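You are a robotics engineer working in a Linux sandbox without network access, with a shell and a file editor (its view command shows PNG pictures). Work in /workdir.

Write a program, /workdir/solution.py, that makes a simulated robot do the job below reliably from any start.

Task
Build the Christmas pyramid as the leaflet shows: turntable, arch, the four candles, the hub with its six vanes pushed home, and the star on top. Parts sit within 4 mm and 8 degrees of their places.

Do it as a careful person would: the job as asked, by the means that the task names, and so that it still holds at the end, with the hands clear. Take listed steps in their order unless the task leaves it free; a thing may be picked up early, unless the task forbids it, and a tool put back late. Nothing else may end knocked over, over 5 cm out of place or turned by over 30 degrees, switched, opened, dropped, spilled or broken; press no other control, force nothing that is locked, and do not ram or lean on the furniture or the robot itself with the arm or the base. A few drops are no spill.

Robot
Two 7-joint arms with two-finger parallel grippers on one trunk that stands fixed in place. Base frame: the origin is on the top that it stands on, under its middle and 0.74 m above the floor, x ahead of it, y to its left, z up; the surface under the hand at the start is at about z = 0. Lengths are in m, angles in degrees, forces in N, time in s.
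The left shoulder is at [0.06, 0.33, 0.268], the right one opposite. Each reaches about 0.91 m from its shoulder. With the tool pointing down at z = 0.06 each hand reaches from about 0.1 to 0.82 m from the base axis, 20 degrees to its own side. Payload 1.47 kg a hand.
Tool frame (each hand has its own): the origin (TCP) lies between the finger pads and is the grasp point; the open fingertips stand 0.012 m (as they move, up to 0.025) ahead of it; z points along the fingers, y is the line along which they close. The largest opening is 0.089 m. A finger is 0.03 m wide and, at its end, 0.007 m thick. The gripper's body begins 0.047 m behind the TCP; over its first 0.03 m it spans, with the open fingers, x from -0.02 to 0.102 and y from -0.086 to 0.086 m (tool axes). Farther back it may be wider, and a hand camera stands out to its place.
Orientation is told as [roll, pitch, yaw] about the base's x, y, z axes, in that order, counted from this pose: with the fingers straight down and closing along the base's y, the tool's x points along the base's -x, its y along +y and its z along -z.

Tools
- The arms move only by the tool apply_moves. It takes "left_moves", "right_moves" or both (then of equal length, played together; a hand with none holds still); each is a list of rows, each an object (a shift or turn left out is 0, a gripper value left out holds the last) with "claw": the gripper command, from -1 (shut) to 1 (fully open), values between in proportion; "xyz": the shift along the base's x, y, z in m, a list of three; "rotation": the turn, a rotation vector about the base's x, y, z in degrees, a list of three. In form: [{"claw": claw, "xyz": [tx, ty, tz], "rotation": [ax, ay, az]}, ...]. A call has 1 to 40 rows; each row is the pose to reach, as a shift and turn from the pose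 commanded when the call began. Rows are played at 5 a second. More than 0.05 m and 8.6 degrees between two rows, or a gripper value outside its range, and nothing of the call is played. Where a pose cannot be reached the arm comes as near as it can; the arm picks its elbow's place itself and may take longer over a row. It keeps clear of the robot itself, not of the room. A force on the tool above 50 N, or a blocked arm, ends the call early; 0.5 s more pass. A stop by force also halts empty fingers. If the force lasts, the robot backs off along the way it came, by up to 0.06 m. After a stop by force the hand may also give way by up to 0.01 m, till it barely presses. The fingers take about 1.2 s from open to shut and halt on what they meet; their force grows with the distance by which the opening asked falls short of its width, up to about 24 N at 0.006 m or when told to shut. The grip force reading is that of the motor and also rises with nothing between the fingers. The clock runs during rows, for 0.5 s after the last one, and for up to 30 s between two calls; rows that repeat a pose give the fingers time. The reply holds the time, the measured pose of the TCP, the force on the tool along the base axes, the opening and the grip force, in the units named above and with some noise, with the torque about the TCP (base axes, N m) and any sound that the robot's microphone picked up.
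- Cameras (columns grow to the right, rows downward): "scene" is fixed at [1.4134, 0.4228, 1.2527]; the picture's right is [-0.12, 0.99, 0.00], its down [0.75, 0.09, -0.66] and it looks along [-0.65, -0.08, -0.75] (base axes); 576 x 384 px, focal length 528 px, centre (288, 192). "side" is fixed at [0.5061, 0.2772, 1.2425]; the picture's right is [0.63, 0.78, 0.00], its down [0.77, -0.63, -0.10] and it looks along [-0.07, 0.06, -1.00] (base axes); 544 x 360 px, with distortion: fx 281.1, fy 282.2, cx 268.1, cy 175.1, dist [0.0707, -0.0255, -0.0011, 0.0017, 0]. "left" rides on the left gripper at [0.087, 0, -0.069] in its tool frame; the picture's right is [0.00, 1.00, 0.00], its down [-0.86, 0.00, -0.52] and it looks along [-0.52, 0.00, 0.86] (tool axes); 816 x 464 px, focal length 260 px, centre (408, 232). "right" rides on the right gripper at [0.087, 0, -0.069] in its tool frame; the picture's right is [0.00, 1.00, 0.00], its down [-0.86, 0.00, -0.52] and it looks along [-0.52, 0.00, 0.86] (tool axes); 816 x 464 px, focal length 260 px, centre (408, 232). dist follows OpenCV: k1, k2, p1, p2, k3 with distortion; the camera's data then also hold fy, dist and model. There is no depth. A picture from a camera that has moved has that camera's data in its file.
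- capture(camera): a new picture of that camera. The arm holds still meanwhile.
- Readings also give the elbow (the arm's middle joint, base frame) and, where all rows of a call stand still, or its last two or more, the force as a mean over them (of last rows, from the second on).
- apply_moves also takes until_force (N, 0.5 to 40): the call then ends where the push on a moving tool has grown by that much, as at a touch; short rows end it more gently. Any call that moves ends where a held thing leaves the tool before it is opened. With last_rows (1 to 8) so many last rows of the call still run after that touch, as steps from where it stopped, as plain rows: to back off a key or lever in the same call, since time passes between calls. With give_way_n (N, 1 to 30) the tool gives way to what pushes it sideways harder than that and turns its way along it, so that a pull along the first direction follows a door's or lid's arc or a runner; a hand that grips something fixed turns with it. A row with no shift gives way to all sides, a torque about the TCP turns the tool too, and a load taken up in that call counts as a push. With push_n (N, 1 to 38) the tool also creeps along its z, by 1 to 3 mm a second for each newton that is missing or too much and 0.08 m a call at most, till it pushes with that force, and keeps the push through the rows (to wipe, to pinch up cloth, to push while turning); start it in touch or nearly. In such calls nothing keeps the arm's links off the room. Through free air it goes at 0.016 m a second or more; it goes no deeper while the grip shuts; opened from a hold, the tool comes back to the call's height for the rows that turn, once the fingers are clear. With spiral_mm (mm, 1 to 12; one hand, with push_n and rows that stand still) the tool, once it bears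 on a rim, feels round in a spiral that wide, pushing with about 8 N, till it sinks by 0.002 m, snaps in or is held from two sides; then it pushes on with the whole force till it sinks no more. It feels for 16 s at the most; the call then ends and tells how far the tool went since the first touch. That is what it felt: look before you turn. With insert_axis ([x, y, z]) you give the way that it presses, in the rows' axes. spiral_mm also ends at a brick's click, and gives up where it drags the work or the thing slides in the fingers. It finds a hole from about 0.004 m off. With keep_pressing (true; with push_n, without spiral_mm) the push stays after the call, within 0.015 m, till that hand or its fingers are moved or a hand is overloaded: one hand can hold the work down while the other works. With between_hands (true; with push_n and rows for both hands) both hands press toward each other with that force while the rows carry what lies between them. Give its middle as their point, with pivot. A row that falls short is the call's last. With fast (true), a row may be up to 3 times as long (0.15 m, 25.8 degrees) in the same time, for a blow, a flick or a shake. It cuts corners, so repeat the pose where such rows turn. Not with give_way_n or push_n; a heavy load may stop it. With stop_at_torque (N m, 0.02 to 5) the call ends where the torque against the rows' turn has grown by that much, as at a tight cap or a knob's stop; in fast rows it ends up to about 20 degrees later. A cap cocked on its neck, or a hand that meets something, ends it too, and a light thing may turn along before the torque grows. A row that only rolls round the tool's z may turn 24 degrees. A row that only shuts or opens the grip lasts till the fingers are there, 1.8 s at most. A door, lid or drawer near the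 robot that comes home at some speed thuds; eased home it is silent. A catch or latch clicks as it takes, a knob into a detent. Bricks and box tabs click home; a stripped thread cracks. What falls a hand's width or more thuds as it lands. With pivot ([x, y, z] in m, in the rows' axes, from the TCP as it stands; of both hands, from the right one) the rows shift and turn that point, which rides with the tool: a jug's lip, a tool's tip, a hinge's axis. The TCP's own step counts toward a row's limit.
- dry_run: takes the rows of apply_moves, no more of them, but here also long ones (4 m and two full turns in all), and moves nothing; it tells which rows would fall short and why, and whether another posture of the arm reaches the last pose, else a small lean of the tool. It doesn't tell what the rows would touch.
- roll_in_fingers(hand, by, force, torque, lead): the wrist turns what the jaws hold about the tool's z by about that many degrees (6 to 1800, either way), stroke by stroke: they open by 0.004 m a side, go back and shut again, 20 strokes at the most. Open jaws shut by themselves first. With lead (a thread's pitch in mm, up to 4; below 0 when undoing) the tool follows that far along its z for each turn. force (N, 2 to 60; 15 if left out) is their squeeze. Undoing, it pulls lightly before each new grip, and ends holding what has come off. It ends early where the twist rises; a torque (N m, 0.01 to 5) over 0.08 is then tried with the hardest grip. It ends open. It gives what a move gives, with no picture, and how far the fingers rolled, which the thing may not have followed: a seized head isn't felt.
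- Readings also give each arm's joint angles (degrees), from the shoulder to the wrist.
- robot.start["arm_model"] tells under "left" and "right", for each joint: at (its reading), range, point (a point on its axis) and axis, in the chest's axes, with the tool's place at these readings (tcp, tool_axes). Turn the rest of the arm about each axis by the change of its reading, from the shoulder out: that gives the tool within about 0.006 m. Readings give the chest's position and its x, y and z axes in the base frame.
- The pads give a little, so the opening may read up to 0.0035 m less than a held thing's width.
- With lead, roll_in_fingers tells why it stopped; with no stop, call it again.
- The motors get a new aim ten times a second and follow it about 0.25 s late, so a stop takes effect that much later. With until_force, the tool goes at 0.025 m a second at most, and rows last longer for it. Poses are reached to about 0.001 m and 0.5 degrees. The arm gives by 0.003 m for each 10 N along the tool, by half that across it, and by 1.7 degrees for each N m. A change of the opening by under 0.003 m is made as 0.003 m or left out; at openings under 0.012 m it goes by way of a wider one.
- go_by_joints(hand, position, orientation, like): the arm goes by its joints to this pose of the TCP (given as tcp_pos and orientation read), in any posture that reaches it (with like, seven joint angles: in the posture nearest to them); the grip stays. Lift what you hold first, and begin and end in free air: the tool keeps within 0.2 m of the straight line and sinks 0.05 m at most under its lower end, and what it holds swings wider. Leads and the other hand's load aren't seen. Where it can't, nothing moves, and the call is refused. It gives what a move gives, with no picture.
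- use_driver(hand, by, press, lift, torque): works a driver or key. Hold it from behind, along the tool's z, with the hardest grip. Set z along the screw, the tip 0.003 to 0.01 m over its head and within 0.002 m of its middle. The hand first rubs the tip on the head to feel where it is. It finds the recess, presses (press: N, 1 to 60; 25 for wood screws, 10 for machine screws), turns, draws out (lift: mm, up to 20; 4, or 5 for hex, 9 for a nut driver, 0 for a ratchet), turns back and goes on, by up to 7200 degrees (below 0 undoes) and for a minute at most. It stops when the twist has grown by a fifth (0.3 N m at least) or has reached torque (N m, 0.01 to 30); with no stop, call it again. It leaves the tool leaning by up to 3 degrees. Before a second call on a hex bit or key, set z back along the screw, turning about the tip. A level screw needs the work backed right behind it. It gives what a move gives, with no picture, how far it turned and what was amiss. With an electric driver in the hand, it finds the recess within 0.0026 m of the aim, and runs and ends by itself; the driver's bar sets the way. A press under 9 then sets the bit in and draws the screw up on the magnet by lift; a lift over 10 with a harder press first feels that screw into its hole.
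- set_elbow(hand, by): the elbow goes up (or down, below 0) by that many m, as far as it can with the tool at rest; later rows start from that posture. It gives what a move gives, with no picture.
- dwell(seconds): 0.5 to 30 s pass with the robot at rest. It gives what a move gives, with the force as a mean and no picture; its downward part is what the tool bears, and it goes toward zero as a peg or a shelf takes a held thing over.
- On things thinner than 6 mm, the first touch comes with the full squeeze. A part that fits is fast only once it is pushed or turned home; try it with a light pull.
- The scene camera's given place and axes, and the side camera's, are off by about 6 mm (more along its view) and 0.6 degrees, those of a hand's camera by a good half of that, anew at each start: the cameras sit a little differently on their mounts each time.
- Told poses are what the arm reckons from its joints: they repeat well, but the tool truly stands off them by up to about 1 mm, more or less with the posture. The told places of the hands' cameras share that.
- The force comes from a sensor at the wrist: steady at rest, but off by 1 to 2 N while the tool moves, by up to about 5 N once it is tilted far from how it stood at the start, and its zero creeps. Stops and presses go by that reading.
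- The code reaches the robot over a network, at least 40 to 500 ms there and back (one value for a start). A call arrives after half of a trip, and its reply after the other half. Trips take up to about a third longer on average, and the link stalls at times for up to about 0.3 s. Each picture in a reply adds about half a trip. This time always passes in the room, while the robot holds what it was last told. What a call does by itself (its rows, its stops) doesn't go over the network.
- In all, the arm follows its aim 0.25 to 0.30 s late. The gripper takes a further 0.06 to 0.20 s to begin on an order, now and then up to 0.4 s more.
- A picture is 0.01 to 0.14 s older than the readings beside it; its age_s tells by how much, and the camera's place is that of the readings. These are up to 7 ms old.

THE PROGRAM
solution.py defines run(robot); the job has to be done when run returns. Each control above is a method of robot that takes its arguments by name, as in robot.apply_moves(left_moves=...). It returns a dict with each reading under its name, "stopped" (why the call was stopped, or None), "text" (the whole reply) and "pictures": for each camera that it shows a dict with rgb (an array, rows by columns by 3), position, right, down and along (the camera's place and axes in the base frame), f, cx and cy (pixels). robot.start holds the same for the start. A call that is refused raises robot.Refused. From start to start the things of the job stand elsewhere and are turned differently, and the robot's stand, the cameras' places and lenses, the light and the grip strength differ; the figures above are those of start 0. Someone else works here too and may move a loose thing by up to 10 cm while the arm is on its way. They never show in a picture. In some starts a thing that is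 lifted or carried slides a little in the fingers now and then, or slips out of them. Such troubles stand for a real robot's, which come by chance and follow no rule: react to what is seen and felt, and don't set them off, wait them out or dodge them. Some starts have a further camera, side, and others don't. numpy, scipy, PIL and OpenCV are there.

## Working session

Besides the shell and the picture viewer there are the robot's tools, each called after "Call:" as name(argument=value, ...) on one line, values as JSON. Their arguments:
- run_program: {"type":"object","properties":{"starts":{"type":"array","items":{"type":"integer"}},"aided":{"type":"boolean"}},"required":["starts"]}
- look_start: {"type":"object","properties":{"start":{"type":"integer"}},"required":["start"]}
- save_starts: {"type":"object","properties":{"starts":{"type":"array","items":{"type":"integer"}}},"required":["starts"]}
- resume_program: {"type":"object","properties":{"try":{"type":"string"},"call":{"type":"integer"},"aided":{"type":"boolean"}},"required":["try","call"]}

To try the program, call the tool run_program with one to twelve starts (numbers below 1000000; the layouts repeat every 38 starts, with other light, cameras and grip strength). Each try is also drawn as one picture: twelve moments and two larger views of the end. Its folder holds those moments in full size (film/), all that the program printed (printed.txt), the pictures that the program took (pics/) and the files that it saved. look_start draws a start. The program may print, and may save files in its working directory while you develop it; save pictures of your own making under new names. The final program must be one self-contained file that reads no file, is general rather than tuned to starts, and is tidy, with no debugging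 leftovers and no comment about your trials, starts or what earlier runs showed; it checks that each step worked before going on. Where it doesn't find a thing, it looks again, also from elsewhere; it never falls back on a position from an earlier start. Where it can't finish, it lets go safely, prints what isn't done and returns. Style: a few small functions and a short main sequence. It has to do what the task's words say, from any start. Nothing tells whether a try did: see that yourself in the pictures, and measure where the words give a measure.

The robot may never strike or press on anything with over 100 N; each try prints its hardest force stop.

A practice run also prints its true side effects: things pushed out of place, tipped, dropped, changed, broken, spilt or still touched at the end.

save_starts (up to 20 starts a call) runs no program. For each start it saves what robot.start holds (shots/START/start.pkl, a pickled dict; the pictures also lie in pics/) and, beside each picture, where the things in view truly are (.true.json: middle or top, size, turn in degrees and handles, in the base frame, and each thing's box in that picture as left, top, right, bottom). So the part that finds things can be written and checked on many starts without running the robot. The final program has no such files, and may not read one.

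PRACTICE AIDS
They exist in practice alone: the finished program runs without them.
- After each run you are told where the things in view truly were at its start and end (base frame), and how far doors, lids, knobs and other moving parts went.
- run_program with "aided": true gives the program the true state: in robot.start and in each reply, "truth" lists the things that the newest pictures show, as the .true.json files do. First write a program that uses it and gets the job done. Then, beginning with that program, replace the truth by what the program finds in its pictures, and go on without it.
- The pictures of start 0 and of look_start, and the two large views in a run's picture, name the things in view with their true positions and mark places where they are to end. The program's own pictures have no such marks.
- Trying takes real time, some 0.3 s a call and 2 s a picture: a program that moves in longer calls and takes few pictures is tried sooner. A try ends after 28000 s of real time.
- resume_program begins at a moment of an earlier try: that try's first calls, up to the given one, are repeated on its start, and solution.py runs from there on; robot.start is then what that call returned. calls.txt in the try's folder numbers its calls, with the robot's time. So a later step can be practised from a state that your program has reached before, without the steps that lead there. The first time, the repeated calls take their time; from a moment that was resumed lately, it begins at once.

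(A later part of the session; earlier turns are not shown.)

```bash
cd /workdir && wc -l src/*.py && cat src/1_geometry.py src/2_things.py
```

```text
  205 src/1_geometry.py
   72 src/2_things.py
  272 src/3_sight.py
  287 src/4_motion.py
  208 src/5_cell.py
  254 src/6_job.py
 1298 total
"""Builds the Christmas pyramid from the parts on the table, as the leaflet shows.

Every thing is a small solid model. It is found by its colour in the pictures of the hand cameras
and then fitted to their edges; the same models keep the arms clear. Lengths are in mm, angles in
degrees, and a pose is a 4 x 4 matrix.
"""
import contextlib
import copy
import itertools
from collections import namedtuple

import cv2
import numpy as np
from numpy.linalg import inv, norm
from scipy.ndimage import binary_opening, maximum_filter
from scipy.sparse.csgraph import dijkstra
from scipy.spatial.distance import cdist
from scipy.spatial.transform import Rotation


class Trouble(Exception):
    """A step did not work."""


class NoWay(Trouble):
    """An arm can't get somewhere."""


class Missing(Trouble):
    """A thing is not where it was."""

    def __init__(self, thing):
        super().__init__(f"the {NAMES[thing.shape]} is not where it was")
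        self.thing = thing


# ---------------------------------------------------------------- geometry

def pose(at=(0, 0, 0), turn=(0, 0, 0)):
    T = np.eye(4)
    T[:3, :3], T[:3, 3] = Rotation.from_rotvec(turn, degrees=True).as_matrix(), at
    return T


def pose_of_axes(at, axes):
    return pose(at, Rotation.from_matrix(np.transpose(axes)).as_rotvec(degrees=True))


def shift(x=0, y=0, z=0):
    return pose((x, y, z))


def turn(x=0, y=0, z=0):
    return pose(turn=(x, y, z))


def turn_of(T):
    return Rotation.from_matrix(T[..., :3, :3]).as_rotvec(degrees=True)


def yaw_of(T):
    return np.degrees(np.arctan2(T[1, 0], T[0, 0]))


def tilt_of(T):
    return np.degrees(np.arccos(np.clip(T[2, 2], -1, 1)))


def level(T):
    """The pose set upright, if it leans only a little."""
    return shift(*T[:3, 3]) @ turn(z=yaw_of(T)) if tilt_of(T) < 10 else T


def apply(T, points):
    return np.asarray(points) @ np.swapaxes(T[..., :3, :3], -1, -2) + T[..., None, :3, 3]


def unit(v):
    return v / np.maximum(norm(v, axis=-1, keepdims=True), 1e-9)


def one_per_cell(places, size):
    """The indices of the first place in each cell of a grid."""
    return np.unique(places // size, axis=0, return_index=True)[1]


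class Frame:
    """A pose within a parent frame. With a shape it is a thing that is seen and kept clear of."""

    def __init__(self, local=np.eye(4), parent=None, shape=None):
        self.local, self.parent, self.shape = local, parent, shape

    @property
    def pose(self):
        return self.parent.pose @ self.local if self.parent else self.local

    @property
    def chain(self):
        """This frame and those that carry it."""
        return [self, *(self.parent.chain if self.parent else ())]

    @property
    def stack(self):
        """This thing and the things that it stands on."""
        return [frame for frame in self.chain if frame.shape]

    @property
    def holder(self):
        """The thing that this frame is fixed to, if any."""
        return next((frame for frame in self.chain[1:] if frame.shape), None)

    def rides_on(self, frame):
        return frame in self.chain

    def attach(self, parent):
        self.local, self.parent = inv(parent.pose) @ self.pose, parent

    def hides(self, eye, points):
        back = inv(self.pose)
        return self.shape.hides(apply(back, [eye])[0], apply(back, points))


class Shape:
    """Convex solids, each a stack of corner loops, and marks: (loop, normal) drawn on their faces."""

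    def __init__(self, solids, marks=()):
        self.solids = [np.asarray(loops, float) for loops in solids]
        edges, planes = zip(*map(self.edges_and_planes, self.solids))
        self.planes = np.vstack(planes)
        self.first = np.cumsum([0] + [len(p) for p in planes[:-1]])
        corners = np.vstack([loops.reshape(-1, 3) for loops in self.solids])
        self.centre = (corners.min(0) + corners.max(0)) / 2
        self.radius = norm(corners - self.centre, axis=1).max()
        edges = np.vstack(edges)
        middle, seam = edges[:, :2].mean(1), False
        for face, across in ((edges[:, 2], edges[:, 3]), (edges[:, 3], edges[:, 2])):
            under, over = (self.distance(middle + 0.6 * across + k * face) for k in (-0.6, 0.6))
            seam = seam | ((under < 0) & (over > 0))
        drawn = [np.stack([loop, np.roll(loop, -1, 0), loop * 0 + n, loop * 0 + n], 1) for loop, n in marks]
        self.start, self.end, self.face1, self.face2 = np.vstack([edges[~seam], *drawn]).transpose(1, 0, 2)
        self.sharp = (self.face1 * self.face2).sum(1) < 0.6
        self.sharp[(~seam).sum():] = True
        self.points = np.linspace(self.start, self.end, 13).reshape(-1, 3)

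    @staticmethod
    def edges_and_planes(loops):
        """Edges as (start, end, normal, normal) and bounding planes as (normal, offset)."""
        after = np.roll(loops, -1, 1)
        sides = unit(np.cross(after[:-1] - loops[1:], after[1:] - loops[:-1]))
        caps = unit(np.cross(loops, after).sum(1))[[0, -1], None].repeat(loops.shape[1], 1)
        faces, on = np.vstack([caps[:1], sides, caps[1:]]), np.vstack([loops[:1], loops])
        faces *= np.sign(((on - loops.mean((0, 1))) * faces).sum(2))[..., None]
        around = np.stack([loops, after, faces[:-1], faces[1:]], 2)
        along = np.stack([loops[:-1], loops[1:], faces[1:-1], np.roll(faces[1:-1], 1, 1)], 2)
        planes = np.dstack([faces, (faces * on).sum(2)]).reshape(-1, 4)
        return np.vstack([around, along]).reshape(-1, 4, 3), np.unique(planes.round(5), axis=0)

    def distance(self, points):
        """A lower bound of each point's distance from the shape, below zero inside it."""
        return np.maximum.reduceat(points @ self.planes[:, :3].T - self.planes[:, 3], self.first, 1).min(1)

    def hides(self, eye, points):
        """Which of the points have the shape between them and the eye."""
        rays = points - eye
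        hidden = norm(np.cross(unit(rays), self.centre - eye), axis=1) < self.radius
        rate = rays[hidden] @ self.planes[:, :3].T + 1e-9
        cut = (self.planes[:, 3] - 0.2 - self.planes[:, :3] @ eye) / rate
        enters = np.maximum.reduceat(np.where(rate < 0, cut, 0), self.first, 1).clip(0)
        leaves = np.minimum.reduceat(np.where(rate > 0, cut, 1), self.first, 1).clip(None, 1)
        hidden[hidden] = (enters < leaves).any(1)
        return hidden


def ring(r, z, x=0, y=0, n=24):
    a = (np.arange(n) + 0.5) * 2 * np.pi / n
    return np.c_[x + r * np.cos(a), y + r * np.sin(a), np.full(n, z)]


def oblong(w, d, z, x=0, y=0):
    return np.array([(x + i * w / 2, y + j * d / 2, z) for i, j in ((1, 1), (-1, 1), (-1, -1), (1, -1))])


def lathe(profile, x=0, y=0, n=24):
    return np.array([ring(r, z, x, y, n) for r, z in profile])


def box(w, d, z0, z1, x=0, y=0):
    return np.array([oblong(w, d, z, x, y) for z in (z0, z1)])


def slab(w, d, corner=6):
    """A board with rounded corners."""
    loops = lathe([(corner, 0), (corner, 12)], n=16)
    return loops + np.sign(loops) * (w / 2 - corner, d / 2 - corner, 0)


def plate(outline, thickness, y=0):
    """An outline in the x-z plane, given a thickness."""
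    return np.array([[(x, y + side * thickness / 2, z) for x, z in outline] for side in (-1, 1)])


def mirrored(half):
    return half + [(-x, z) for x, z in reversed(half)]


# ---------------------------------------------------------------- the things, each with its foot at z = 0

UP = (0, 0, 1)
SIDES = (-1, 1)
CUPS = [(57.3 * i, 57.3 * j) for i in SIDES for j in SIDES]
COLLARS = (-63, -21, 21, 63)
HOUSINGS = [(x, 25 * j) for j in SIDES for x in (-60, 0, 60)]
SLOTS = [turn(z=a) @ shift(28, 0, 14) @ turn(x=35) @ turn(y=90) @ turn(z=-90) for a in range(0, 360, 60)]
TREES = [(31 * np.cos(a), 31 * np.sin(a)) for a in np.radians((90, 210, 330))]
BOUGHS = ([(12.4, 33), (4.7, 48)], [(9.9, 48), (3.4, 65)], [(6.9, 65), (0.3, 82)])

BASE = Shape(
    [lathe([(99.8, 1), (99.8, 12.4), (95.8, 20)], n=64), lathe([(9, 20), (9, 38)]),
     *(box(20.4, 22.2, 20, 38, 64 * i) for i in SIDES), *(lathe([(10.85, 20), (10.85, 34)], *c) for c in CUPS)],
    [(ring(3.3, 38), UP), *((oblong(12.8, 14.8, 38, 64 * i), UP) for i in SIDES),
     *((ring(7.5, 34, *c), UP) for c in CUPS)])
TURNTABLE = Shape(
    [lathe([(46, 20), (46, 26)], n=48), lathe([(6.9, 26), (6.9, 128), (3.5, 136)]), lathe([(3, 0), (3, 20)], n=12),
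     lathe([(3, 136), (3, 191.5), (1.2, 196)], n=12), *(lathe(b, *t, n=16) for t in TREES for b in BOUGHS)])
ARCH = Shape(
    [box(32, 14, 150, 164),
     *(plate([(58 * i, 0), (70 * i, 0), (70 * i, 106), (58 * i, 100.5)], 14) for i in SIDES),
     *(plate([(58 * i, 100.5), (70 * i, 106), (16 * i, 164), (16 * i, 150)], 14) for i in SIDES)],
    [(ring(3.55, 164), UP)])
CANDLE = Shape([lathe([(7, 0), (7, 66), (1.3, 74.5)])])
HUB = Shape(
    [lathe([(32.33, 0), (32.33, 26)], n=6), lathe([(2.9, 26), (2.9, 38)], n=12)],
    [(apply(slot, oblong(12.6, 3.6, 0)), slot[:3, 2]) for slot in SLOTS])
VANE = Shape([plate(mirrored([(6, 18), (21, 73.5), (14, 86)]), 3), box(12, 3, 0, 18)])
STAR = Shape(
    [lathe([(7.8, 0), (7.8, 13.5), (2, 22)]),
     *(apply(shift(z=30) @ turn(y=a), plate([(0, 0), (5.3, 7.3), (0, 21), (-5.3, 7.3)], 4)) for a in range(0, 360, 72))])
BOARD = Shape(
    [slab(180, 130), lathe([(8, 12), (8, 30)], 0, -35), *(box(20.4, 22.2, 12, 30, 64 * i, 45) for i in SIDES)])
BLOCK = Shape([slab(170, 55), *(lathe([(11, 12), (11, 24)], x) for x in COLLARS)])
RACK = Shape([slab(190, 95, 8), *(box(20, 11, 12, 24, *h) for h in HOUSINGS)])
LEAFLET = Shape([[oblong(420, 3, 0, 0, -95), oblong(420, 3, 266, 0, 52)], box(420, 192, 0, 2)])
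TRUNK = Shape(
    [lathe([(53, 0), (53, 140)], n=12), lathe([(27, 140), (27, 900)], n=12),
     *(lathe([(r, 0), (r, top)], 60, 330 * i, n=12) for i in SIDES for r, top in ((92, 115), (66, 300)))])
WALLS = np.array([(0.707, -0.707, 0, 386), (0.707, 0.707, 0, 480)])  # normal and offset

LOOKS = {  # the turn after which it looks the same, and its colour at some heights
    BASE: (180, {16: "wood"}), TURNTABLE: (120, {24: "wood", 36: "fir", 52: "fir"}), HUB: (60, {8: "red", 22: "red"}),
    STAR: (180, {4: "wood", 12: "wood", 30: "wood"}), BOARD: (360, {10: "wood"}), BLOCK: (180, {10: "wood"}),
    RACK: (180, {10: "wood"}), LEAFLET: (360, {1: "white"})}
NAMES = {BASE: "base", TURNTABLE: "turntable", ARCH: "arch", CANDLE: "candle", HUB: "hub", VANE: "vane", STAR: "star",
         BOARD: "parts board", BLOCK: "candle block", RACK: "vane rack", LEAFLET: "leaflet"}

# How a fallen part looks and lies: its colour, points that have it, its centre of mass and its rests.
Fall = namedtuple("Fall", "colour points weight rests")
FALLS = {
    TURNTABLE: Fall("fir", [(*tree, z) for tree in TREES for z in (40, 55)], (0, 0, 50),
                    [turn(x=tilt) @ turn(z=spin) for tilt in (25, 105) for spin in range(0, 120, 20)]),
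    ARCH: Fall("wood", [(0, 0, 157), *((64 * i, 0, z) for i in SIDES for z in (20, 90))], (0, 0, 90), [turn(x=90)]),
    CANDLE: Fall("red", [(0, 0, z) for z in (33, 8, 58)], (0, 0, 34), [turn(x=90)]),
    HUB: Fall("red", ring(18, 13, n=6), (0, 0, 13), [turn(y=tilt) for tilt in (0, 90, 155)]),
    VANE: Fall("wood", [(0, 0, 60), (0, 0, 35), (0, 0, 9), (12, 0, 73), (-12, 0, 73)], (0, 0, 54), [turn(x=90)]),
    STAR: Fall("wood", [(0, 0, 7), (0, 0, 30)], (0, 0, 15), [turn(x=98)])}

# How a part is handled: the turn between equal seatings, how deep it goes into its seat and with
# what push (N), and its grips. The first is the usual one; the others also take it where it lies.
Kind = namedtuple("Kind", "seat_turn depth push grips")
Grip = namedtuple("Grip", "at width opening yaws")
FACES, EDGES, ANY = (0, 180), (90, 270), range(0, 360, 30)
KINDS = {
    TURNTABLE: Kind(30, 16, 3, [Grip((0, 0, 165), 6, 45, ANY), Grip((0, 0, 110), 14, 40, ANY)]),
    ARCH: Kind(180, 48, 5, [Grip((0, 0, 158), 14, 45, FACES), *(Grip((64 * i, 0, 80), 12, 28, EDGES) for i in SIDES)]),
    CANDLE: Kind(30, 14, 5, [Grip((0, 0, 55), 14, 36, ANY), Grip((0, 0, 45), 14, 26, ANY)]),
    HUB: Kind(30, 20, 3, [Grip((0, 0, 17), 56, 76, ANY[1::2]), Grip((0, 0, 15), 64, 80, ANY[::2])]),
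    VANE: Kind(180, 15, 8, [Grip((0, 0, 68), 3, 25, FACES), Grip((0, 0, 67), 41, 54, EDGES)]),
    STAR: Kind(60, 12, 3, [Grip((0, 0, 44.5), 4, 30, FACES), Grip((0, 0, 36), 40, 54, EDGES)])}
```

```bash
cd /workdir && cat src/3_sight.py
```

```text
# ---------------------------------------------------------------- sight

DOWN = turn(y=180)
CAMERA = shift(86.8, 0, -69.8) @ turn(y=-31.13) @ turn(z=90)


def looking(target, distance, heading, dip):
    """The tool pose whose camera sees the target from that distance, heading and dip."""
    camera = shift(*target) @ turn(z=heading) @ turn(y=90 + dip) @ turn(z=90) @ shift(z=-distance)
    return camera @ inv(CAMERA)


class View:
    """One picture of a hand camera, and the parts of the robot that stood in its way."""

    def __init__(self, picture, mount, robot_parts=()):
        told = pose_of_axes(np.multiply(picture["position"], 1000), [picture[k] for k in ("right", "down", "along")])
        self.picture, self.tool = picture, told @ inv(CAMERA)
        self.camera = Frame(self.tool @ mount)
        self.robot_parts = [Frame(part.pose, shape=part.shape) for part in robot_parts]
        self.f, self.centre = picture["f"], np.array([picture["cx"], picture["cy"]]) - 0.5
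        self.rgb = np.asarray(picture["rgb"], np.float32) / 255
        self.size = np.array(self.rgb.shape[1::-1])
        self.lab = cv2.cvtColor(self.rgb, cv2.COLOR_RGB2Lab)
        slope = cv2.Sobel(self.lab, -1, 1, 0) / 8 + 1j * cv2.Sobel(self.lab, -1, 0, 1) / 8
        grain = (slope ** 2).sum(2)
        grain /= np.abs(grain) + 6
        self.set_grain(np.dstack([grain.real, grain.imag]).astype(np.float32))

    def set_grain(self, grain):
        """The grain is the direction of the edge at each pixel, as a vector at twice its angle."""
        self.grain, self.soft_grain = grain, cv2.GaussianBlur(grain, (0, 0), 1.2)

    def project(self, points):
        local = apply(inv(self.camera.pose), points)
        return self.f * local[..., :2] / np.maximum(local[..., 2:], 1) + self.centre


def sample(image, pixels):
    pixels = np.asarray(pixels, np.float32).clip(-9, 9999)
    return cv2.remap(image, pixels[..., 0], pixels[..., 1], cv2.INTER_LINEAR)


def outline(view, thing, scene):
    """Points on the thing's visible edges, in its own frame, and the edges' normals in the picture."""
    shape, T, eye = thing.shape, thing.pose, view.camera.pose[None, :3, 3]
    front1, front2 = (((apply(inv(T), eye) - shape.start) * n).sum(1) > 0 for n in (shape.face1, shape.face2))
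    shown = (front1 != front2) | (front1 & shape.sharp)
    start, end = shape.start[shown], shape.end[shown]
    length = norm(view.project(apply(T, start)) - view.project(apply(T, end)), axis=1).clip(1e-6, 600)
    marks = np.arange(1.25, length.sum(), 2.5)
    k = np.searchsorted(length.cumsum(), marks)
    points = end[k] + (start - end)[k] * ((length.cumsum()[k] - marks) / length[k])[:, None]
    pixels = view.project(apply(T, points))
    along = unit(view.project(apply(T, points + unit(end - start)[k])) - pixels)
    seen = ((pixels > 4) & (pixels < view.size - 5)).all(1)
    for other in dict.fromkeys([thing, *scene, *view.robot_parts]):
        seen[seen] = ~other.hides(eye[0], apply(T, points[seen]))
    return points[seen], along[seen, ::-1] * (1, -1)


def outlines(views, things, scene):
    found = [(view, thing, *outline(view, thing, scene)) for view in views for thing in things]
    return [item for item in found if len(item[2]) > 3]


def agreement(grain, pixels, normals):
    """How clearly the picture has an edge of the expected direction at each pixel, from -1 to 1."""
    doubled = np.c_[normals[:, 0] ** 2 - normals[:, 1] ** 2, 2 * normals[:, 0] * normals[:, 1]]
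    return (sample(grain, pixels) * doubled).sum(-1)


def evidence(views, things, scene):
    """The agreement of the pictures with each visible point of the things' outlines."""
    return np.hstack([0, *(agreement(view.grain, view.project(apply(thing.pose, points))[None], normals)[0]
                           for view, thing, points, normals in outlines(views, things, scene))])


def support(views, things, scene):
    """How well the pictures bear out the things' poses; small if too little of them is in view."""
    scores = evidence(views, things, scene)
    return scores.sum() / max(25, len(scores))


def scan(views, things, scene, frame, spans, step=1.5):
    """Moves the frame to the best of a grid of poses: spans gives x, y, z and the turns about them."""
    edges = outlines(views, things, scene)
    if not edges:
        return 0
    T = frame.pose
    lever = max(norm(apply(inv(T) @ thing.pose, points), axis=1).mean() for _, thing, points, _ in edges)
    steps = [step] * 3 + [np.degrees(step / lever)] * 3
    grid = np.array(list(itertools.product(*(np.linspace(-s, s, 2 * int(np.ceil(s / d)) + 1)
                                             for s, d in zip(spans, steps)))))
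    moves = np.tile(np.eye(4), (len(grid), 1, 1))
    moves[:, :3, :3], moves[:, :3, 3] = Rotation.from_rotvec(grid[:, 3:], degrees=True).as_matrix(), grid[:, :3]
    score = 0
    for view, thing, points, normals in edges:
        every = 1 + len(points) // 120
        moved = T @ (inv(moves) if frame is view.camera else moves) @ inv(T) @ thing.pose
        pixels = view.project(apply(moved, points[::every]))
        score = score + every * agreement(view.soft_grain, pixels, normals[::every]).sum(1)
    frame.local = frame.local @ moves[np.argmax(score)]
    return score.max() / max(25, sum(len(edge[2]) for edge in edges))


def nearest_edges(view, pixels, normals, reach):
    """The distance along each normal to the picture's nearest clear edge, and a weight for it."""
    steps = np.arange(-reach - 1.5, reach + 1.51, 0.5)
    lines = pixels[:, None] + steps[:, None] * normals[:, None]
    profile = sum(sample(view.lab, lines + k * normals[:, None, ::-1] * (1, -1)) for k in (-1, 0, 1)) / 3
    slope = norm(profile[:, 4:] + profile[:, 3:-1] - profile[:, 1:-3] - profile[:, :-4], axis=2) / 3
    before, peak, after, steps = slope[:, :-2], slope[:, 1:-1], slope[:, 2:], steps[3:-3]
    merit = ((peak >= before) & (peak > after)) * np.sqrt(peak) * np.exp(-(steps / reach) ** 2)
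    best = np.arange(len(pixels)), merit.argmax(1)
    offset = steps[best[1]] + (before - after)[best] / 4 / np.minimum((before - 2 * peak + after)[best], -1e-6)
    return offset, (merit[best] > 0) * np.clip((peak[best] - 1) / 4, 0, 1)


def edge_equations(view, thing, points, normals, frames, reach):
    """How the frames' shifts and turns move each outline point across its edge, and how far off it is."""
    world, camera = apply(thing.pose, points), view.camera.pose
    local = apply(inv(camera), world)
    slope = np.c_[normals, -(normals * local[:, :2]).sum(1) / local[:, 2]] * view.f / local[:, 2:] @ camera[:3, :3].T
    columns = []
    for frame in frames:
        T, sign = frame.pose, thing.rides_on(frame) - view.camera.rides_on(frame)
        columns += [sign * slope @ T[:3, :3], sign * np.radians(np.cross(world - T[:3, 3], slope)) @ T[:3, :3]]
    return np.hstack(columns), *nearest_edges(view, view.project(world), normals, reach)


def fit(views, things, scene, freedom, reaches=(4, 3, 2, 1.5, 1.5)):
    """Fits the things' outlines to the pictures. freedom: {frame: spread of its six coordinates}."""
    spread, total = np.concatenate(list(freedom.values())), 0
    for i, reach in enumerate(reaches):
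        if i % 2 == 0:
            edges = outlines(views, things, scene)
        if not edges:
            return
        J, offset, weight = map(np.concatenate, zip(*(edge_equations(*edge, freedom, reach) for edge in edges)))
        J, step = J * spread, np.zeros(len(spread))
        for _ in range(5):
            w = weight / (1 + ((J @ step - offset) / (0.3 * reach)) ** 2)
            step = np.linalg.solve(J.T * w @ J + np.eye(len(spread)), J.T @ (w * offset) - total)
        total = total + step
        for frame, move in zip(freedom, (step * spread).reshape(-1, 6)):
            frame.local = frame.local @ pose(move[:3], move[3:])


def tint(rgb, colour):
    """How surely each pixel has the colour, from 0 to 1."""
    r, g, b = np.log(cv2.GaussianBlur(rgb, (0, 0), 0.7) + 0.05).transpose(2, 0, 1)
    red = r - g - np.maximum(g - b, 0) - 0.2
    lead = {"red": red, "wood": np.min([r - b - 0.25, r - g + 0.06, -red], 0),
            "white": np.min([0.25 - np.abs(r - b), r - g + 0.1, g + 1.4], 0),
            "green": np.minimum(g - r - 0.08, g - b), "fir": np.minimum(g - r - 0.2, g - (r + b) / 2 - 0.35)}[colour]
    return np.clip(lead / 0.08 + 0.5, 0, 1)


def paint_tops(image, scene, project, highest=np.inf):
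    """Paints the scene's solids into the image, each as the height of its top."""
    solids = [apply(thing.pose, solid.reshape(-1, 3)) for thing in scene for solid in thing.shape.solids]
    for corners in sorted(solids, key=lambda corners: corners[:, 2].max()):
        if 0 < corners[:, 2].max() < highest:
            hull = cv2.convexHull(project(corners).clip(-9999, 9999).astype(np.int32))
            cv2.fillConvexPoly(image, hull, corners[:, 2].max())
    return image


def tops_in(view, scene):
    tops = paint_tops(np.full(view.rgb.shape[:2], -9, np.float32), scene + view.robot_parts, view.project)
    return cv2.dilate(tops, np.ones((3, 3)))


def colour_share(views, scene, colour, places):
    """The share of the views that show the colour at each place, leaving out what the scene may hide."""
    total = 0
    for view in views:
        tops, tinted = tops_in(view, scene), tint(view.rgb, colour)
        total = total + np.array([sample(np.dstack([tinted, 0 * tinted + 1]) * (tops < layer[0, 0, 2] - 1)[..., None],
                                         view.project(layer)) for layer in places])
    return total[..., 0] / (total[..., 1] + 0.7)


def layers(xs, ys, heights):
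    return np.stack(np.meshgrid(heights, xs, ys, indexing="ij"), -1)[..., [1, 2, 0]]


def table_outline(views):
    """The corners of the green table top."""
    places = layers(np.arange(-100, 1000, 8), np.arange(-600, 1100, 8), [0])
    green = colour_share(views, [], "green", places)[0] > 0.5
    return cv2.convexHull(places[0, binary_opening(green, iterations=2), :2].astype(np.float32))[:, 0]


def guesses(views, scene, table, shape, rest):
    """Likely places on the table for a shape that rests so: where its colour fills it and ends beside it."""
    period, colours = LOOKS[shape]
    step, heights = np.clip(shape.radius / 30, 2, 6), np.add(list(colours), rest[2, 3])
    places = layers(*(np.arange(c.min() - shape.radius, c.max() + shape.radius, step) for c in table.T), heights)
    corners, area = ((table - places[0, 0, 0, :2]) / step).astype(np.int32)[:, ::-1], np.zeros(places.shape[1:3])
    cv2.polylines(cv2.fillConvexPoly(area, corners, 1), [corners], True, 1, int(shape.radius ** 2 / 250 / step) + 1)
    across = step * np.arange(-(shape.radius // step) - 5, shape.radius // step + 6)
    probes = layers(across, across, heights)
    share = np.float32([colour_share(views, scene, colour, [layer])[0] for colour, layer in zip(colours.values(), places)])
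    stride = int(np.ceil(np.radians(period / 12) * shape.radius / step / 3))
    yaws, scores = np.arange(0, period, period / 12 / stride), []
    for yaw in yaws:
        gap = shape.distance(apply(inv(turn(z=yaw) @ rest), probes.reshape(-1, 3))).reshape(probes.shape[:3]) / step
        inside, beside = (m / m.sum((1, 2), keepdims=True).clip(1) for m in (gap < 0.3, (gap > 1.5) & (gap < 4.5)))
        scores.append(np.mean([cv2.filter2D(layer, -1, kernel, borderType=cv2.BORDER_CONSTANT)
                               for layer, kernel in zip(share, inside - beside)], 0))
    scores = np.array(scores)
    best = scores.max(0) * area
    peaks = np.argwhere((best == maximum_filter(best, 9)) & (best > max(0.1, 0.7 * best.max())))
    return [shift(*places[0, i, j, :2]) @ turn(z=yaws[k])
            for i, j in sorted(peaks, key=lambda peak: -best[tuple(peak)])[:4]
            for k in range(scores[:, i, j].argmax() % stride, len(yaws), stride) if scores[k, i, j] > 0.85 * best[i, j]]



LOW = 50  # a fallen part may lie on what is lower than this
TILTS = np.array([turn(x, y) for x, y in sorted(itertools.product(range(-32, 33, 8), repeat=2), key=norm)[:57]])


def unexplained(view, scene):
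    """The view without the edges that the scene accounts for."""
    known = (tops_in(view, scene) > LOW).astype(np.uint8)
    for _, thing, points, _ in outlines([view], scene, scene):
        for pixel in view.project(apply(thing.pose, points)).round().astype(int):
            cv2.circle(known, pixel, 2, 1, -1)
    view = copy.copy(view)
    view.set_grain(view.grain * (known == 0)[..., None])
    return view


def sunk(shape, rest, places, relief):
    """The pose in which the shape settles at each place, tilted by what lies beneath it."""
    points, turns = apply(rest, shape.points), TILTS @ rest
    order = points[:, 2].argsort()
    underside = order[one_per_cell(points[order, :2], 9)]
    ground = relief(places[:, None] + points[underside, :2])
    clearance = -apply(turns, shape.points[underside])[..., 2]
    weight = apply(turns, [FALLS[shape].weight])[:, 0, 2] + 0.02 * norm(turn_of(TILTS), axis=1)
    tilt, uneven = np.zeros(len(places), int), np.ptp(ground, axis=1) > 0
    tilt[uneven] = np.argmin([(ground[uneven] + c).max(1) + w for c, w in zip(clearance, weight)], 0)
    poses = turns[tilt]
    poses[:, :3, 3] += np.c_[places, (ground + clearance[tilt]).max(1)]
    return poses


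def fallen_guesses(views, scene, table, shape):
    """Likely poses of a part that has fallen: those in which its colour and its edges show best."""
    fall, step, corner = FALLS[shape], np.clip(shape.radius / 16, 2.5, 4), table.min(0) - 200
    heights = paint_tops(np.zeros((2000, 2000), np.float32), scene, lambda points: points[:, :2] - corner, LOW)
    grid = layers(*(np.arange(c.min(), c.max(), step) for c in table.T), (4, 16, 28, 44, 64))
    places = grid[0, colour_share(views, scene, fall.colour, grid).max(0) > 0.4, :2]
    places = places[[cv2.pointPolygonTest(table, tuple(place), False) > 0 for place in places]]
    tints, found = [np.where(tops_in(view, scene) > LOW, 0.4, tint(view.rgb, fall.colour)) for view in views], []
    for rest, yaw in itertools.product(fall.rests, range(0, 360, 5)) if len(places) else ():
        anchored = turn(z=yaw) @ rest @ inv(shift(*fall.points[0]))
        poses = sunk(shape, anchored, places, lambda points: sample(heights, points - corner))
        colour = np.mean([sample(t, view.project(apply(poses, fall.points))) for t, view in zip(tints, views)], (0, 2))
        poses, score = poses[colour > 0.5], 0.3 * colour[colour > 0.5]
        if len(poses):
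            for view, _, points, normals in outlines(views, [Frame(poses[score.argmax()], shape=shape)], []):
                every = 1 + len(points) // 60
                pixels = view.project(apply(poses, points[::every]))
                score += agreement(view.soft_grain, pixels, normals[::every]).mean(1) / len(views)
            found.append((score.max(), len(found), poses[score.argmax()]))
    poses = np.array([T for _, _, T in sorted(found, reverse=True)]).reshape(-1, 4, 4)
    return list(poses[np.sort(one_per_cell(np.c_[poses[:, :3, 3], 30 * poses[:, :3, 2]], 12))[:10]])
```

```bash
cd /workdir && cat src/4_motion.py
```

```text
# ---------------------------------------------------------------- arms

OPEN = 89
HOME = np.array([0, -30, 0, 118, 0, 92, 0])

# Balls (link, x, y, z, radius) that cover an arm as it stands straight up from its shoulder.
ARM = np.array([
    (0, 0, 45, 0, 58), (1, 0, -65, 0, 58), (1, 0, -55, 90, 55), (1, 0, 0, 160, 54), (2, 0, 0, 235, 50),
    (2, 52, -5, 293, 54), (3, 52, 70, 293, 50), (3, 15, 75, 340, 48), (3, -22, 75, 385, 50), (3, -25, 5, 395, 48),
    (3, -25, 0, 450, 46), (4, -25, 0, 505, 46), (4, -25, 52, 570, 42), (4, -25, 64, 635, 44), (5, -25, -10, 635, 46),
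    (5, -101, 0, 635, 46), (5, -101, 0, 700, 46)])
SHOULDER = 3  # so many of the balls are the shoulder
ELBOW_ROOM = 20  # the robot itself keeps about this much more round an arm's links


class Linkage:
    """The kinematics of one arm, for many postures at a time."""

    def __init__(self, start, name):
        model = start["arm_model"][name]
        chest = pose_of_axes(np.multiply(start["chest position"], 1000), start["chest axes"])
        self.zero, (self.low, self.high) = np.array(model["at"]), np.array(model["range"], float).T
        self.low[3], self.high[5] = 27, 166  # short of a straight elbow and of a wrist folded right back
        self.points = apply(chest, np.multiply(model["point"], 1000))
        self.axes = unit(np.array(model["axis"]) @ chest[:3, :3].T)
        self.tool = chest @ pose_of_axes(np.multiply(model["tcp"], 1000), model["tool_axes"])
        self.screws = np.zeros((7, 4, 4))
        self.screws[:, :3, :3] = np.cross(np.eye(3), self.axes[:, None])
        self.screws[:, :3, 3] = np.cross(self.points, self.axes)
        self.balls = apply(inv(self.links(np.zeros(7))[0, ARM[:, 0]]), self.points[0] + ARM[:, None, 1:4])

    def links(self, postures):
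        """How each posture moves each link."""
        angle = np.radians(np.atleast_2d(postures) - self.zero)[..., None, None]
        T = np.eye(4) + np.sin(angle) * self.screws + (1 - np.cos(angle)) * (self.screws @ self.screws)
        for i in range(1, 7):
            T[:, i] = T[:, i - 1] @ T[:, i]
        return T

    def forward(self, postures):
        return self.links(postures)[:, 6] @ self.tool

    def inverse(self, goal, postures):
        """Postures near the given ones for the tool pose, and which of them reach it."""
        postures = np.array(postures, float, ndmin=2)
        for _ in range(30):
            links = self.links(postures)
            tool, joints = links[:, 6] @ self.tool, apply(links, self.points[:, None])[:, :, 0]
            axes = (links[..., :3, :3] @ self.axes[..., None])[..., 0]
            error = np.c_[(goal - tool)[:, :3, 3] / 300, np.radians(turn_of(goal @ inv(tool)))]
            reached = norm(error, axis=1) < 1e-3
            if reached.all():
                break
            J = np.dstack([np.cross(axes, tool[:, None, :3, 3] - joints) / 300, axes])
            step = np.degrees(J @ np.linalg.solve(J.mT @ J + 1e-3 * np.eye(6), error[..., None]))[..., 0]
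            step /= np.maximum(1, np.abs(step).max(1, keepdims=True) / 30)
            postures = np.clip(postures + step, self.low + 6, self.high - 6)
        return postures, reached

    def seeds(self, goal):
        """Postures from which the inverse finds the different ways to reach the goal."""
        x, y, _ = goal[:3, 3] - self.points[0]
        bearing = np.degrees(np.arctan2(y, x)) * self.axes[0, 2]
        return np.array([(bearing - swing, 0, swing, 100, roll, 80, wrist)
                         for swing in (-60, 0, 60) for roll in (-80, 0, 80) for wrist in (-120, 0, 120)])

    def strain(self, postures):
        """A cost for twisted postures, a straight arm and joints near their limits."""
        room = np.minimum(postures - self.low, self.high - postures)
        return 0.5 * np.abs(postures[:, 2]) + 0.2 * np.abs(postures[:, 4]) + 3 * np.maximum(25 - room, 0).sum(1)


def tip_ahead(width):
    """How far the fingertips stand ahead of the TCP at this opening."""
    return np.sqrt(55 ** 2 - (width / 2 - 8.9) ** 2) - 30.1


def fingers_shape(width):
    tip = tip_ahead(width)
    pad = mirrored([(15.3, tip - 37), (15.3, tip - 1.4), (13.9, tip)])
    shape = Shape([*(plate(pad, 6.8, (width / 2 + 3.9) * i) for i in SIDES),
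                   *(box(18, 5.6, tip - 37, tip - 10, 0, (width / 2 + 10.1) * i) for i in SIDES)])
    shape.sharp[:] = False
    return shape


def gripper_shape(width):
    """The knuckles and the housing, a little oversized."""
    tip = tip_ahead(width)
    knuckles = [[oblong(36, 20, tip - 24, 0, (width / 2 + 10) * i), oblong(36, 50, -60, 0, (width / 4 + 35) * i)]
                for i in SIDES]
    return Shape([*knuckles, [oblong(58, 102, -47), oblong(76, 102, -70), oblong(76, 102, -200)]])


def gripper_balls(width):
    """Balls (x, y, z, radius) that cover the gripper and its camera."""
    tip, half = tip_ahead(width), width / 2
    side = [*((x, half + 3.5, tip - 5, 5) for x in (-10.5, 0, 10.5)),
            *((x, half + 4.5, tip - z, 7) for x in (-8, 8) for z in (16, 29)), (0, half + 9, tip - 19, 9),
            (0, half + 9, tip - 38, 15), (0, half / 2 + 30, -38, 19), (0, half / 2 + 36, -60, 24),
            (0, 22, -75, 31), (0, 16, -100, 38), (0, 10, -130, 40)]
    middle = [(-38, 0, -100, 22), (-38, 0, -125, 22), (86, 0, -70, 24), (74, 0, -105, 14), (56, 0, -132, 16)]
    return np.array(middle + [(x, y * i, z, r) for x, y, z, r in side for i in SIDES])


def crowding(gaps):
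    """A cost for the gaps between a posture's balls and their surroundings."""
    return (np.maximum(25 - gaps, 0) ** 2 / 50 + 100 * np.maximum(3 - gaps, 0)).sum(-1)


class Hand:
    """One arm with its gripper and camera."""

    def __init__(self, cell, name, parking):
        self.cell, self.name, self.linkage = cell, name, Linkage(cell.robot.start, name)
        self.parked = np.r_[parking, HOME[1:]]
        self.mount, self.held, self.origin, self.opening, self.anchored = CAMERA, None, None, OPEN, False
        self.tool = Frame()
        self.grip, self.fingers, self.housing = (Frame(parent=self.tool) for _ in range(3))
        self.read(cell.robot.start)

    def read(self, reply):
        reading = lambda key: np.array(reply[f"{self.name}_{key}"])
        orientation = Rotation.from_euler("xyz", reading("orientation"), degrees=True).as_rotvec(degrees=True)
        self.tool.local = pose(reading("tcp_pos") * 1000, orientation) @ DOWN
        self.posture, self.width = reading("joint angles"), np.clip(reading("width") * 1000, 0, OPEN)
        self.load = -reading("force")[2]
        self.fingers.shape, self.housing.shape = fingers_shape(self.width - 2), gripper_shape(self.width)
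        return reply

    @property
    def other(self):
        return next(hand for hand in self.cell.hands if hand is not self)

    def look(self):
        picture = self.cell.robot.capture(camera=self.name)["pictures"][self.name]
        view = View(picture, self.mount, [self.fingers, self.housing, self.other.fingers, self.other.housing])
        self.tool.local = view.tool
        return view

    def calibrate(self, views):
        """Finds how the camera sits on its mount from the open fingers, which stay dark in all its views."""
        view = View({**views[0].picture, "rgb": np.max([view.picture["rgb"] for view in views], 0)}, CAMERA)
        fingers = [Frame(view.tool, shape=fingers_shape(self.width))]
        scan([view], fingers, [], view.camera, (12, 12, 24, 0, 0, 0), 1.2)
        fit([view], fingers, [], {view.camera: (5, 5, 5, 0.15, 0.15, 0.15)}, (2, 1.5, 1.5))
        self.mount = inv(view.tool) @ view.camera.pose
        for view in views:
            view.camera.local = view.tool @ self.mount

    def balls(self, postures, width=None):
        """Centres and radii of balls that cover the arm, the gripper and what it holds."""
        links = self.linkage.links(postures)
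        carried = gripper_balls(self.width if width is None else width)
        if self.held and width is None:
            points = apply(inv(self.tool.pose) @ self.held.pose, self.held.shape.points)
            points = points[one_per_cell(points, 12)]
            carried = np.vstack([carried, np.c_[points, np.full(len(points), 4)]])
        arm = apply(links[:, ARM[:, 0]], self.linkage.balls)[:, :, 0]
        return np.hstack([arm, apply(links[:, 6] @ self.linkage.tool, carried[:, :3])]), np.r_[ARM[:, 4], carried[:, 3]]

    def gaps(self, postures, width=None, beside=None):
        """The distance from each ball of each posture to the nearest thing, the room or the other arm."""
        centres, radii = self.balls(postures, width)
        others, other_radii = self.other.balls(self.other.posture if beside is None else beside)
        wider = lambda radii: radii + ELBOW_ROOM * (np.arange(len(radii)) < len(ARM))
        points = centres[:, SHOULDER:].reshape(-1, 3)
        to_arm = np.min([(cdist(points, each) - wider(other_radii)).min(1) for each in others], 0)
        return np.minimum(self.cell.distance(points, self.tool).reshape(len(centres), -1) - radii[SHOULDER:],
                          to_arm.reshape(len(centres), -1) - wider(radii)[SHOULDER:])

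    def plan(self, poses, **options):
        """The cost and the posture in which to begin a straight run through the poses."""
        postures, reached = self.linkage.inverse(poses[0], [self.posture, *self.linkage.seeds(poses[0])])
        if not reached.any():
            return np.inf, None
        first = postures = postures[reached]
        cost = 0.1 * np.abs(first - self.posture).max(1) + 60 * (poses[0][2, 0] < -0.5)
        for goal in poses:
            postures, reached = self.linkage.inverse(goal, postures)
            gaps = self.gaps(postures, **options)
            cost += np.where(reached & (gaps.min(1) > 0), crowding(gaps) + self.linkage.strain(postures), np.inf) / len(poses)
        return cost.min(), first[cost.argmin()]

    def leg_cost(self, start, end):
        """A cost for the straight way in joint space; it is barred if it comes too near anything."""
        postures = np.linspace(start, end, 3 + int(np.abs(end - start).max() / 3))
        gaps, tool = self.gaps(postures), self.linkage.forward(postures)[:, :3, 3]
        sag = min(tool[0, 2], tool[-1, 2]) - tool[:, 2].min()
        swing = norm(tool - np.linspace(tool[0], tool[-1], len(tool)), axis=1).max()
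        barred = (gaps < np.minimum(gaps[0], gaps[-1]).clip(None, 4) - 2).any() or sag > 40 or swing > 170
        return np.inf if barred else 3 * crowding(gaps - 5).sum()

    def route(self, goal, refused):
        """Postures that lead from the present one to the goal, over the top of the things."""
        stops = [self.posture, goal]
        for posture in stops[:2]:
            tool = self.linkage.forward(posture)[0]
            for raised in (shift(z=70) @ tool, shift(z=150) @ tool, shift(z=260) @ tool, tool @ shift(z=-70)):
                stops += [p for p, reached in zip(*self.linkage.inverse(raised, posture)) if reached]
        for share in (0, 0.5, 1):
            between = (1 - share) * self.posture + share * goal
            folded = np.r_[between[0] + between[2], HOME[1:6], between[6]]
            stops += [folded, (between + folded) / 2]
        detours = np.tile(stops, (3, 1)) + np.random.default_rng(0).normal(0, 20, (3 * len(stops), 7))
        detours = detours.clip(self.linkage.low + 10, self.linkage.high - 10)
        detours = detours[self.gaps(detours).min(1) > 25]
        stops, tolls = [*stops, *detours], [40] * len(stops) + [150] * len(detours)
        cost, checked = cdist(stops, stops, "chebyshev") + tolls, set()
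        while True:
            total, previous = dijkstra(cost, indices=0, return_predecessors=True)
            if np.isinf(total[1]):
                raise NoWay(f"the {self.name} arm finds no way")
            path = [1]
            while path[0] != 0:
                path.insert(0, previous[path[0]])
            legs = set(zip(path, path[1:])) - checked
            if not legs:
                return [stops[i] for i in path[1:]]
            for i, j in legs:
                barred = any(np.abs(np.r_[stops[i], stops[j]] - leg).max() < 8 for leg in refused)
                cost[i, j] += np.inf if barred else self.leg_cost(stops[i], stops[j])
            checked |= legs

    def travel(self, goal):
        """Goes by the joints to the posture, keeping clear of everything."""
        refused = []
        while len(refused) < 5:
            try:
                for posture in self.route(goal, refused):
                    tool = self.linkage.forward(posture)[0]
                    orientation = Rotation.from_matrix((tool @ DOWN)[:3, :3]).as_euler("xyz", degrees=True)
                    if self.command("go_by_joints", hand=self.name, position=list(tool[:3, 3] / 1000),
                                    orientation=list(orientation), like=list(posture)):
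                        raise NoWay(f"the {self.name} arm was stopped on its way")
                return
            except self.cell.robot.Refused:
                refused.append(np.r_[self.posture, posture])
        raise NoWay(f"the {self.name} arm finds no way")

    def go(self, *poses, **options):
        """Travels to the first pose, in a posture that suits the others too."""
        cost, posture = self.plan(poses, **options)
        if np.isinf(cost):
            raise NoWay(f"the {self.name} hand can't get there")
        self.travel(posture)

    def go_above(self, goal, floor):
        """Travels to the pose as if the table reached up to that height."""
        self.cell.floor = floor
        try:
            self.go(goal, width=OPEN)
        finally:
            self.cell.floor = 0

    def park(self):
        """Folds the arm away over its own side of the table, unless it steadies the work."""
        if not self.anchored and np.abs(self.posture - self.parked)[:6].max() > 8:
            self.travel(np.r_[self.parked[:6], np.clip(self.posture[6], -120, 120)])

    def command(self, tool, **arguments):
        reply = getattr(self.cell.robot, tool)(**arguments)
        for hand in self.cell.hands:
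            hand.read(reply)
        for hand in self.cell.hands:
            if hand.held and (hand.width < 1 or f"({hand.name} hand): the held thing left" in str(reply["stopped"])):
                part, hand.held, hand.anchored = hand.held, None, False
                raise Missing(part)
        return reply["stopped"]

    def move(self, goal, step=5, force=5):
        """Brings the held part, or else the tool, straight to the goal, by so many mm a row.

        Tells if it was stopped by meeting that force. Turns too small for the arm to follow are left out.
        """
        now = (self.held or self.tool).pose
        way, turning, pivot = (goal - now)[:3, 3], turn_of(goal @ inv(now)), (now - self.tool.pose)[:3, 3]
        turning *= norm(turning) > 0.8
        count = int(min(38, max(norm(way) / step, norm(turning) / 6))) + 1
        rows = [{"xyz": list(way * i / count / 1000), "rotation": list(turning * i / count)}
                for i in [*range(1, count + 1), count]]
        return self.command("apply_moves", **{f"{self.name}_moves": rows}, pivot=list(pivot / 1000), until_force=force)

    def jaws(self, width):
        if abs(width - self.width) > 1:
            self.command("apply_moves", **{f"{self.name}_moves": [{"claw": 2 * width / OPEN - 1}]})
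```

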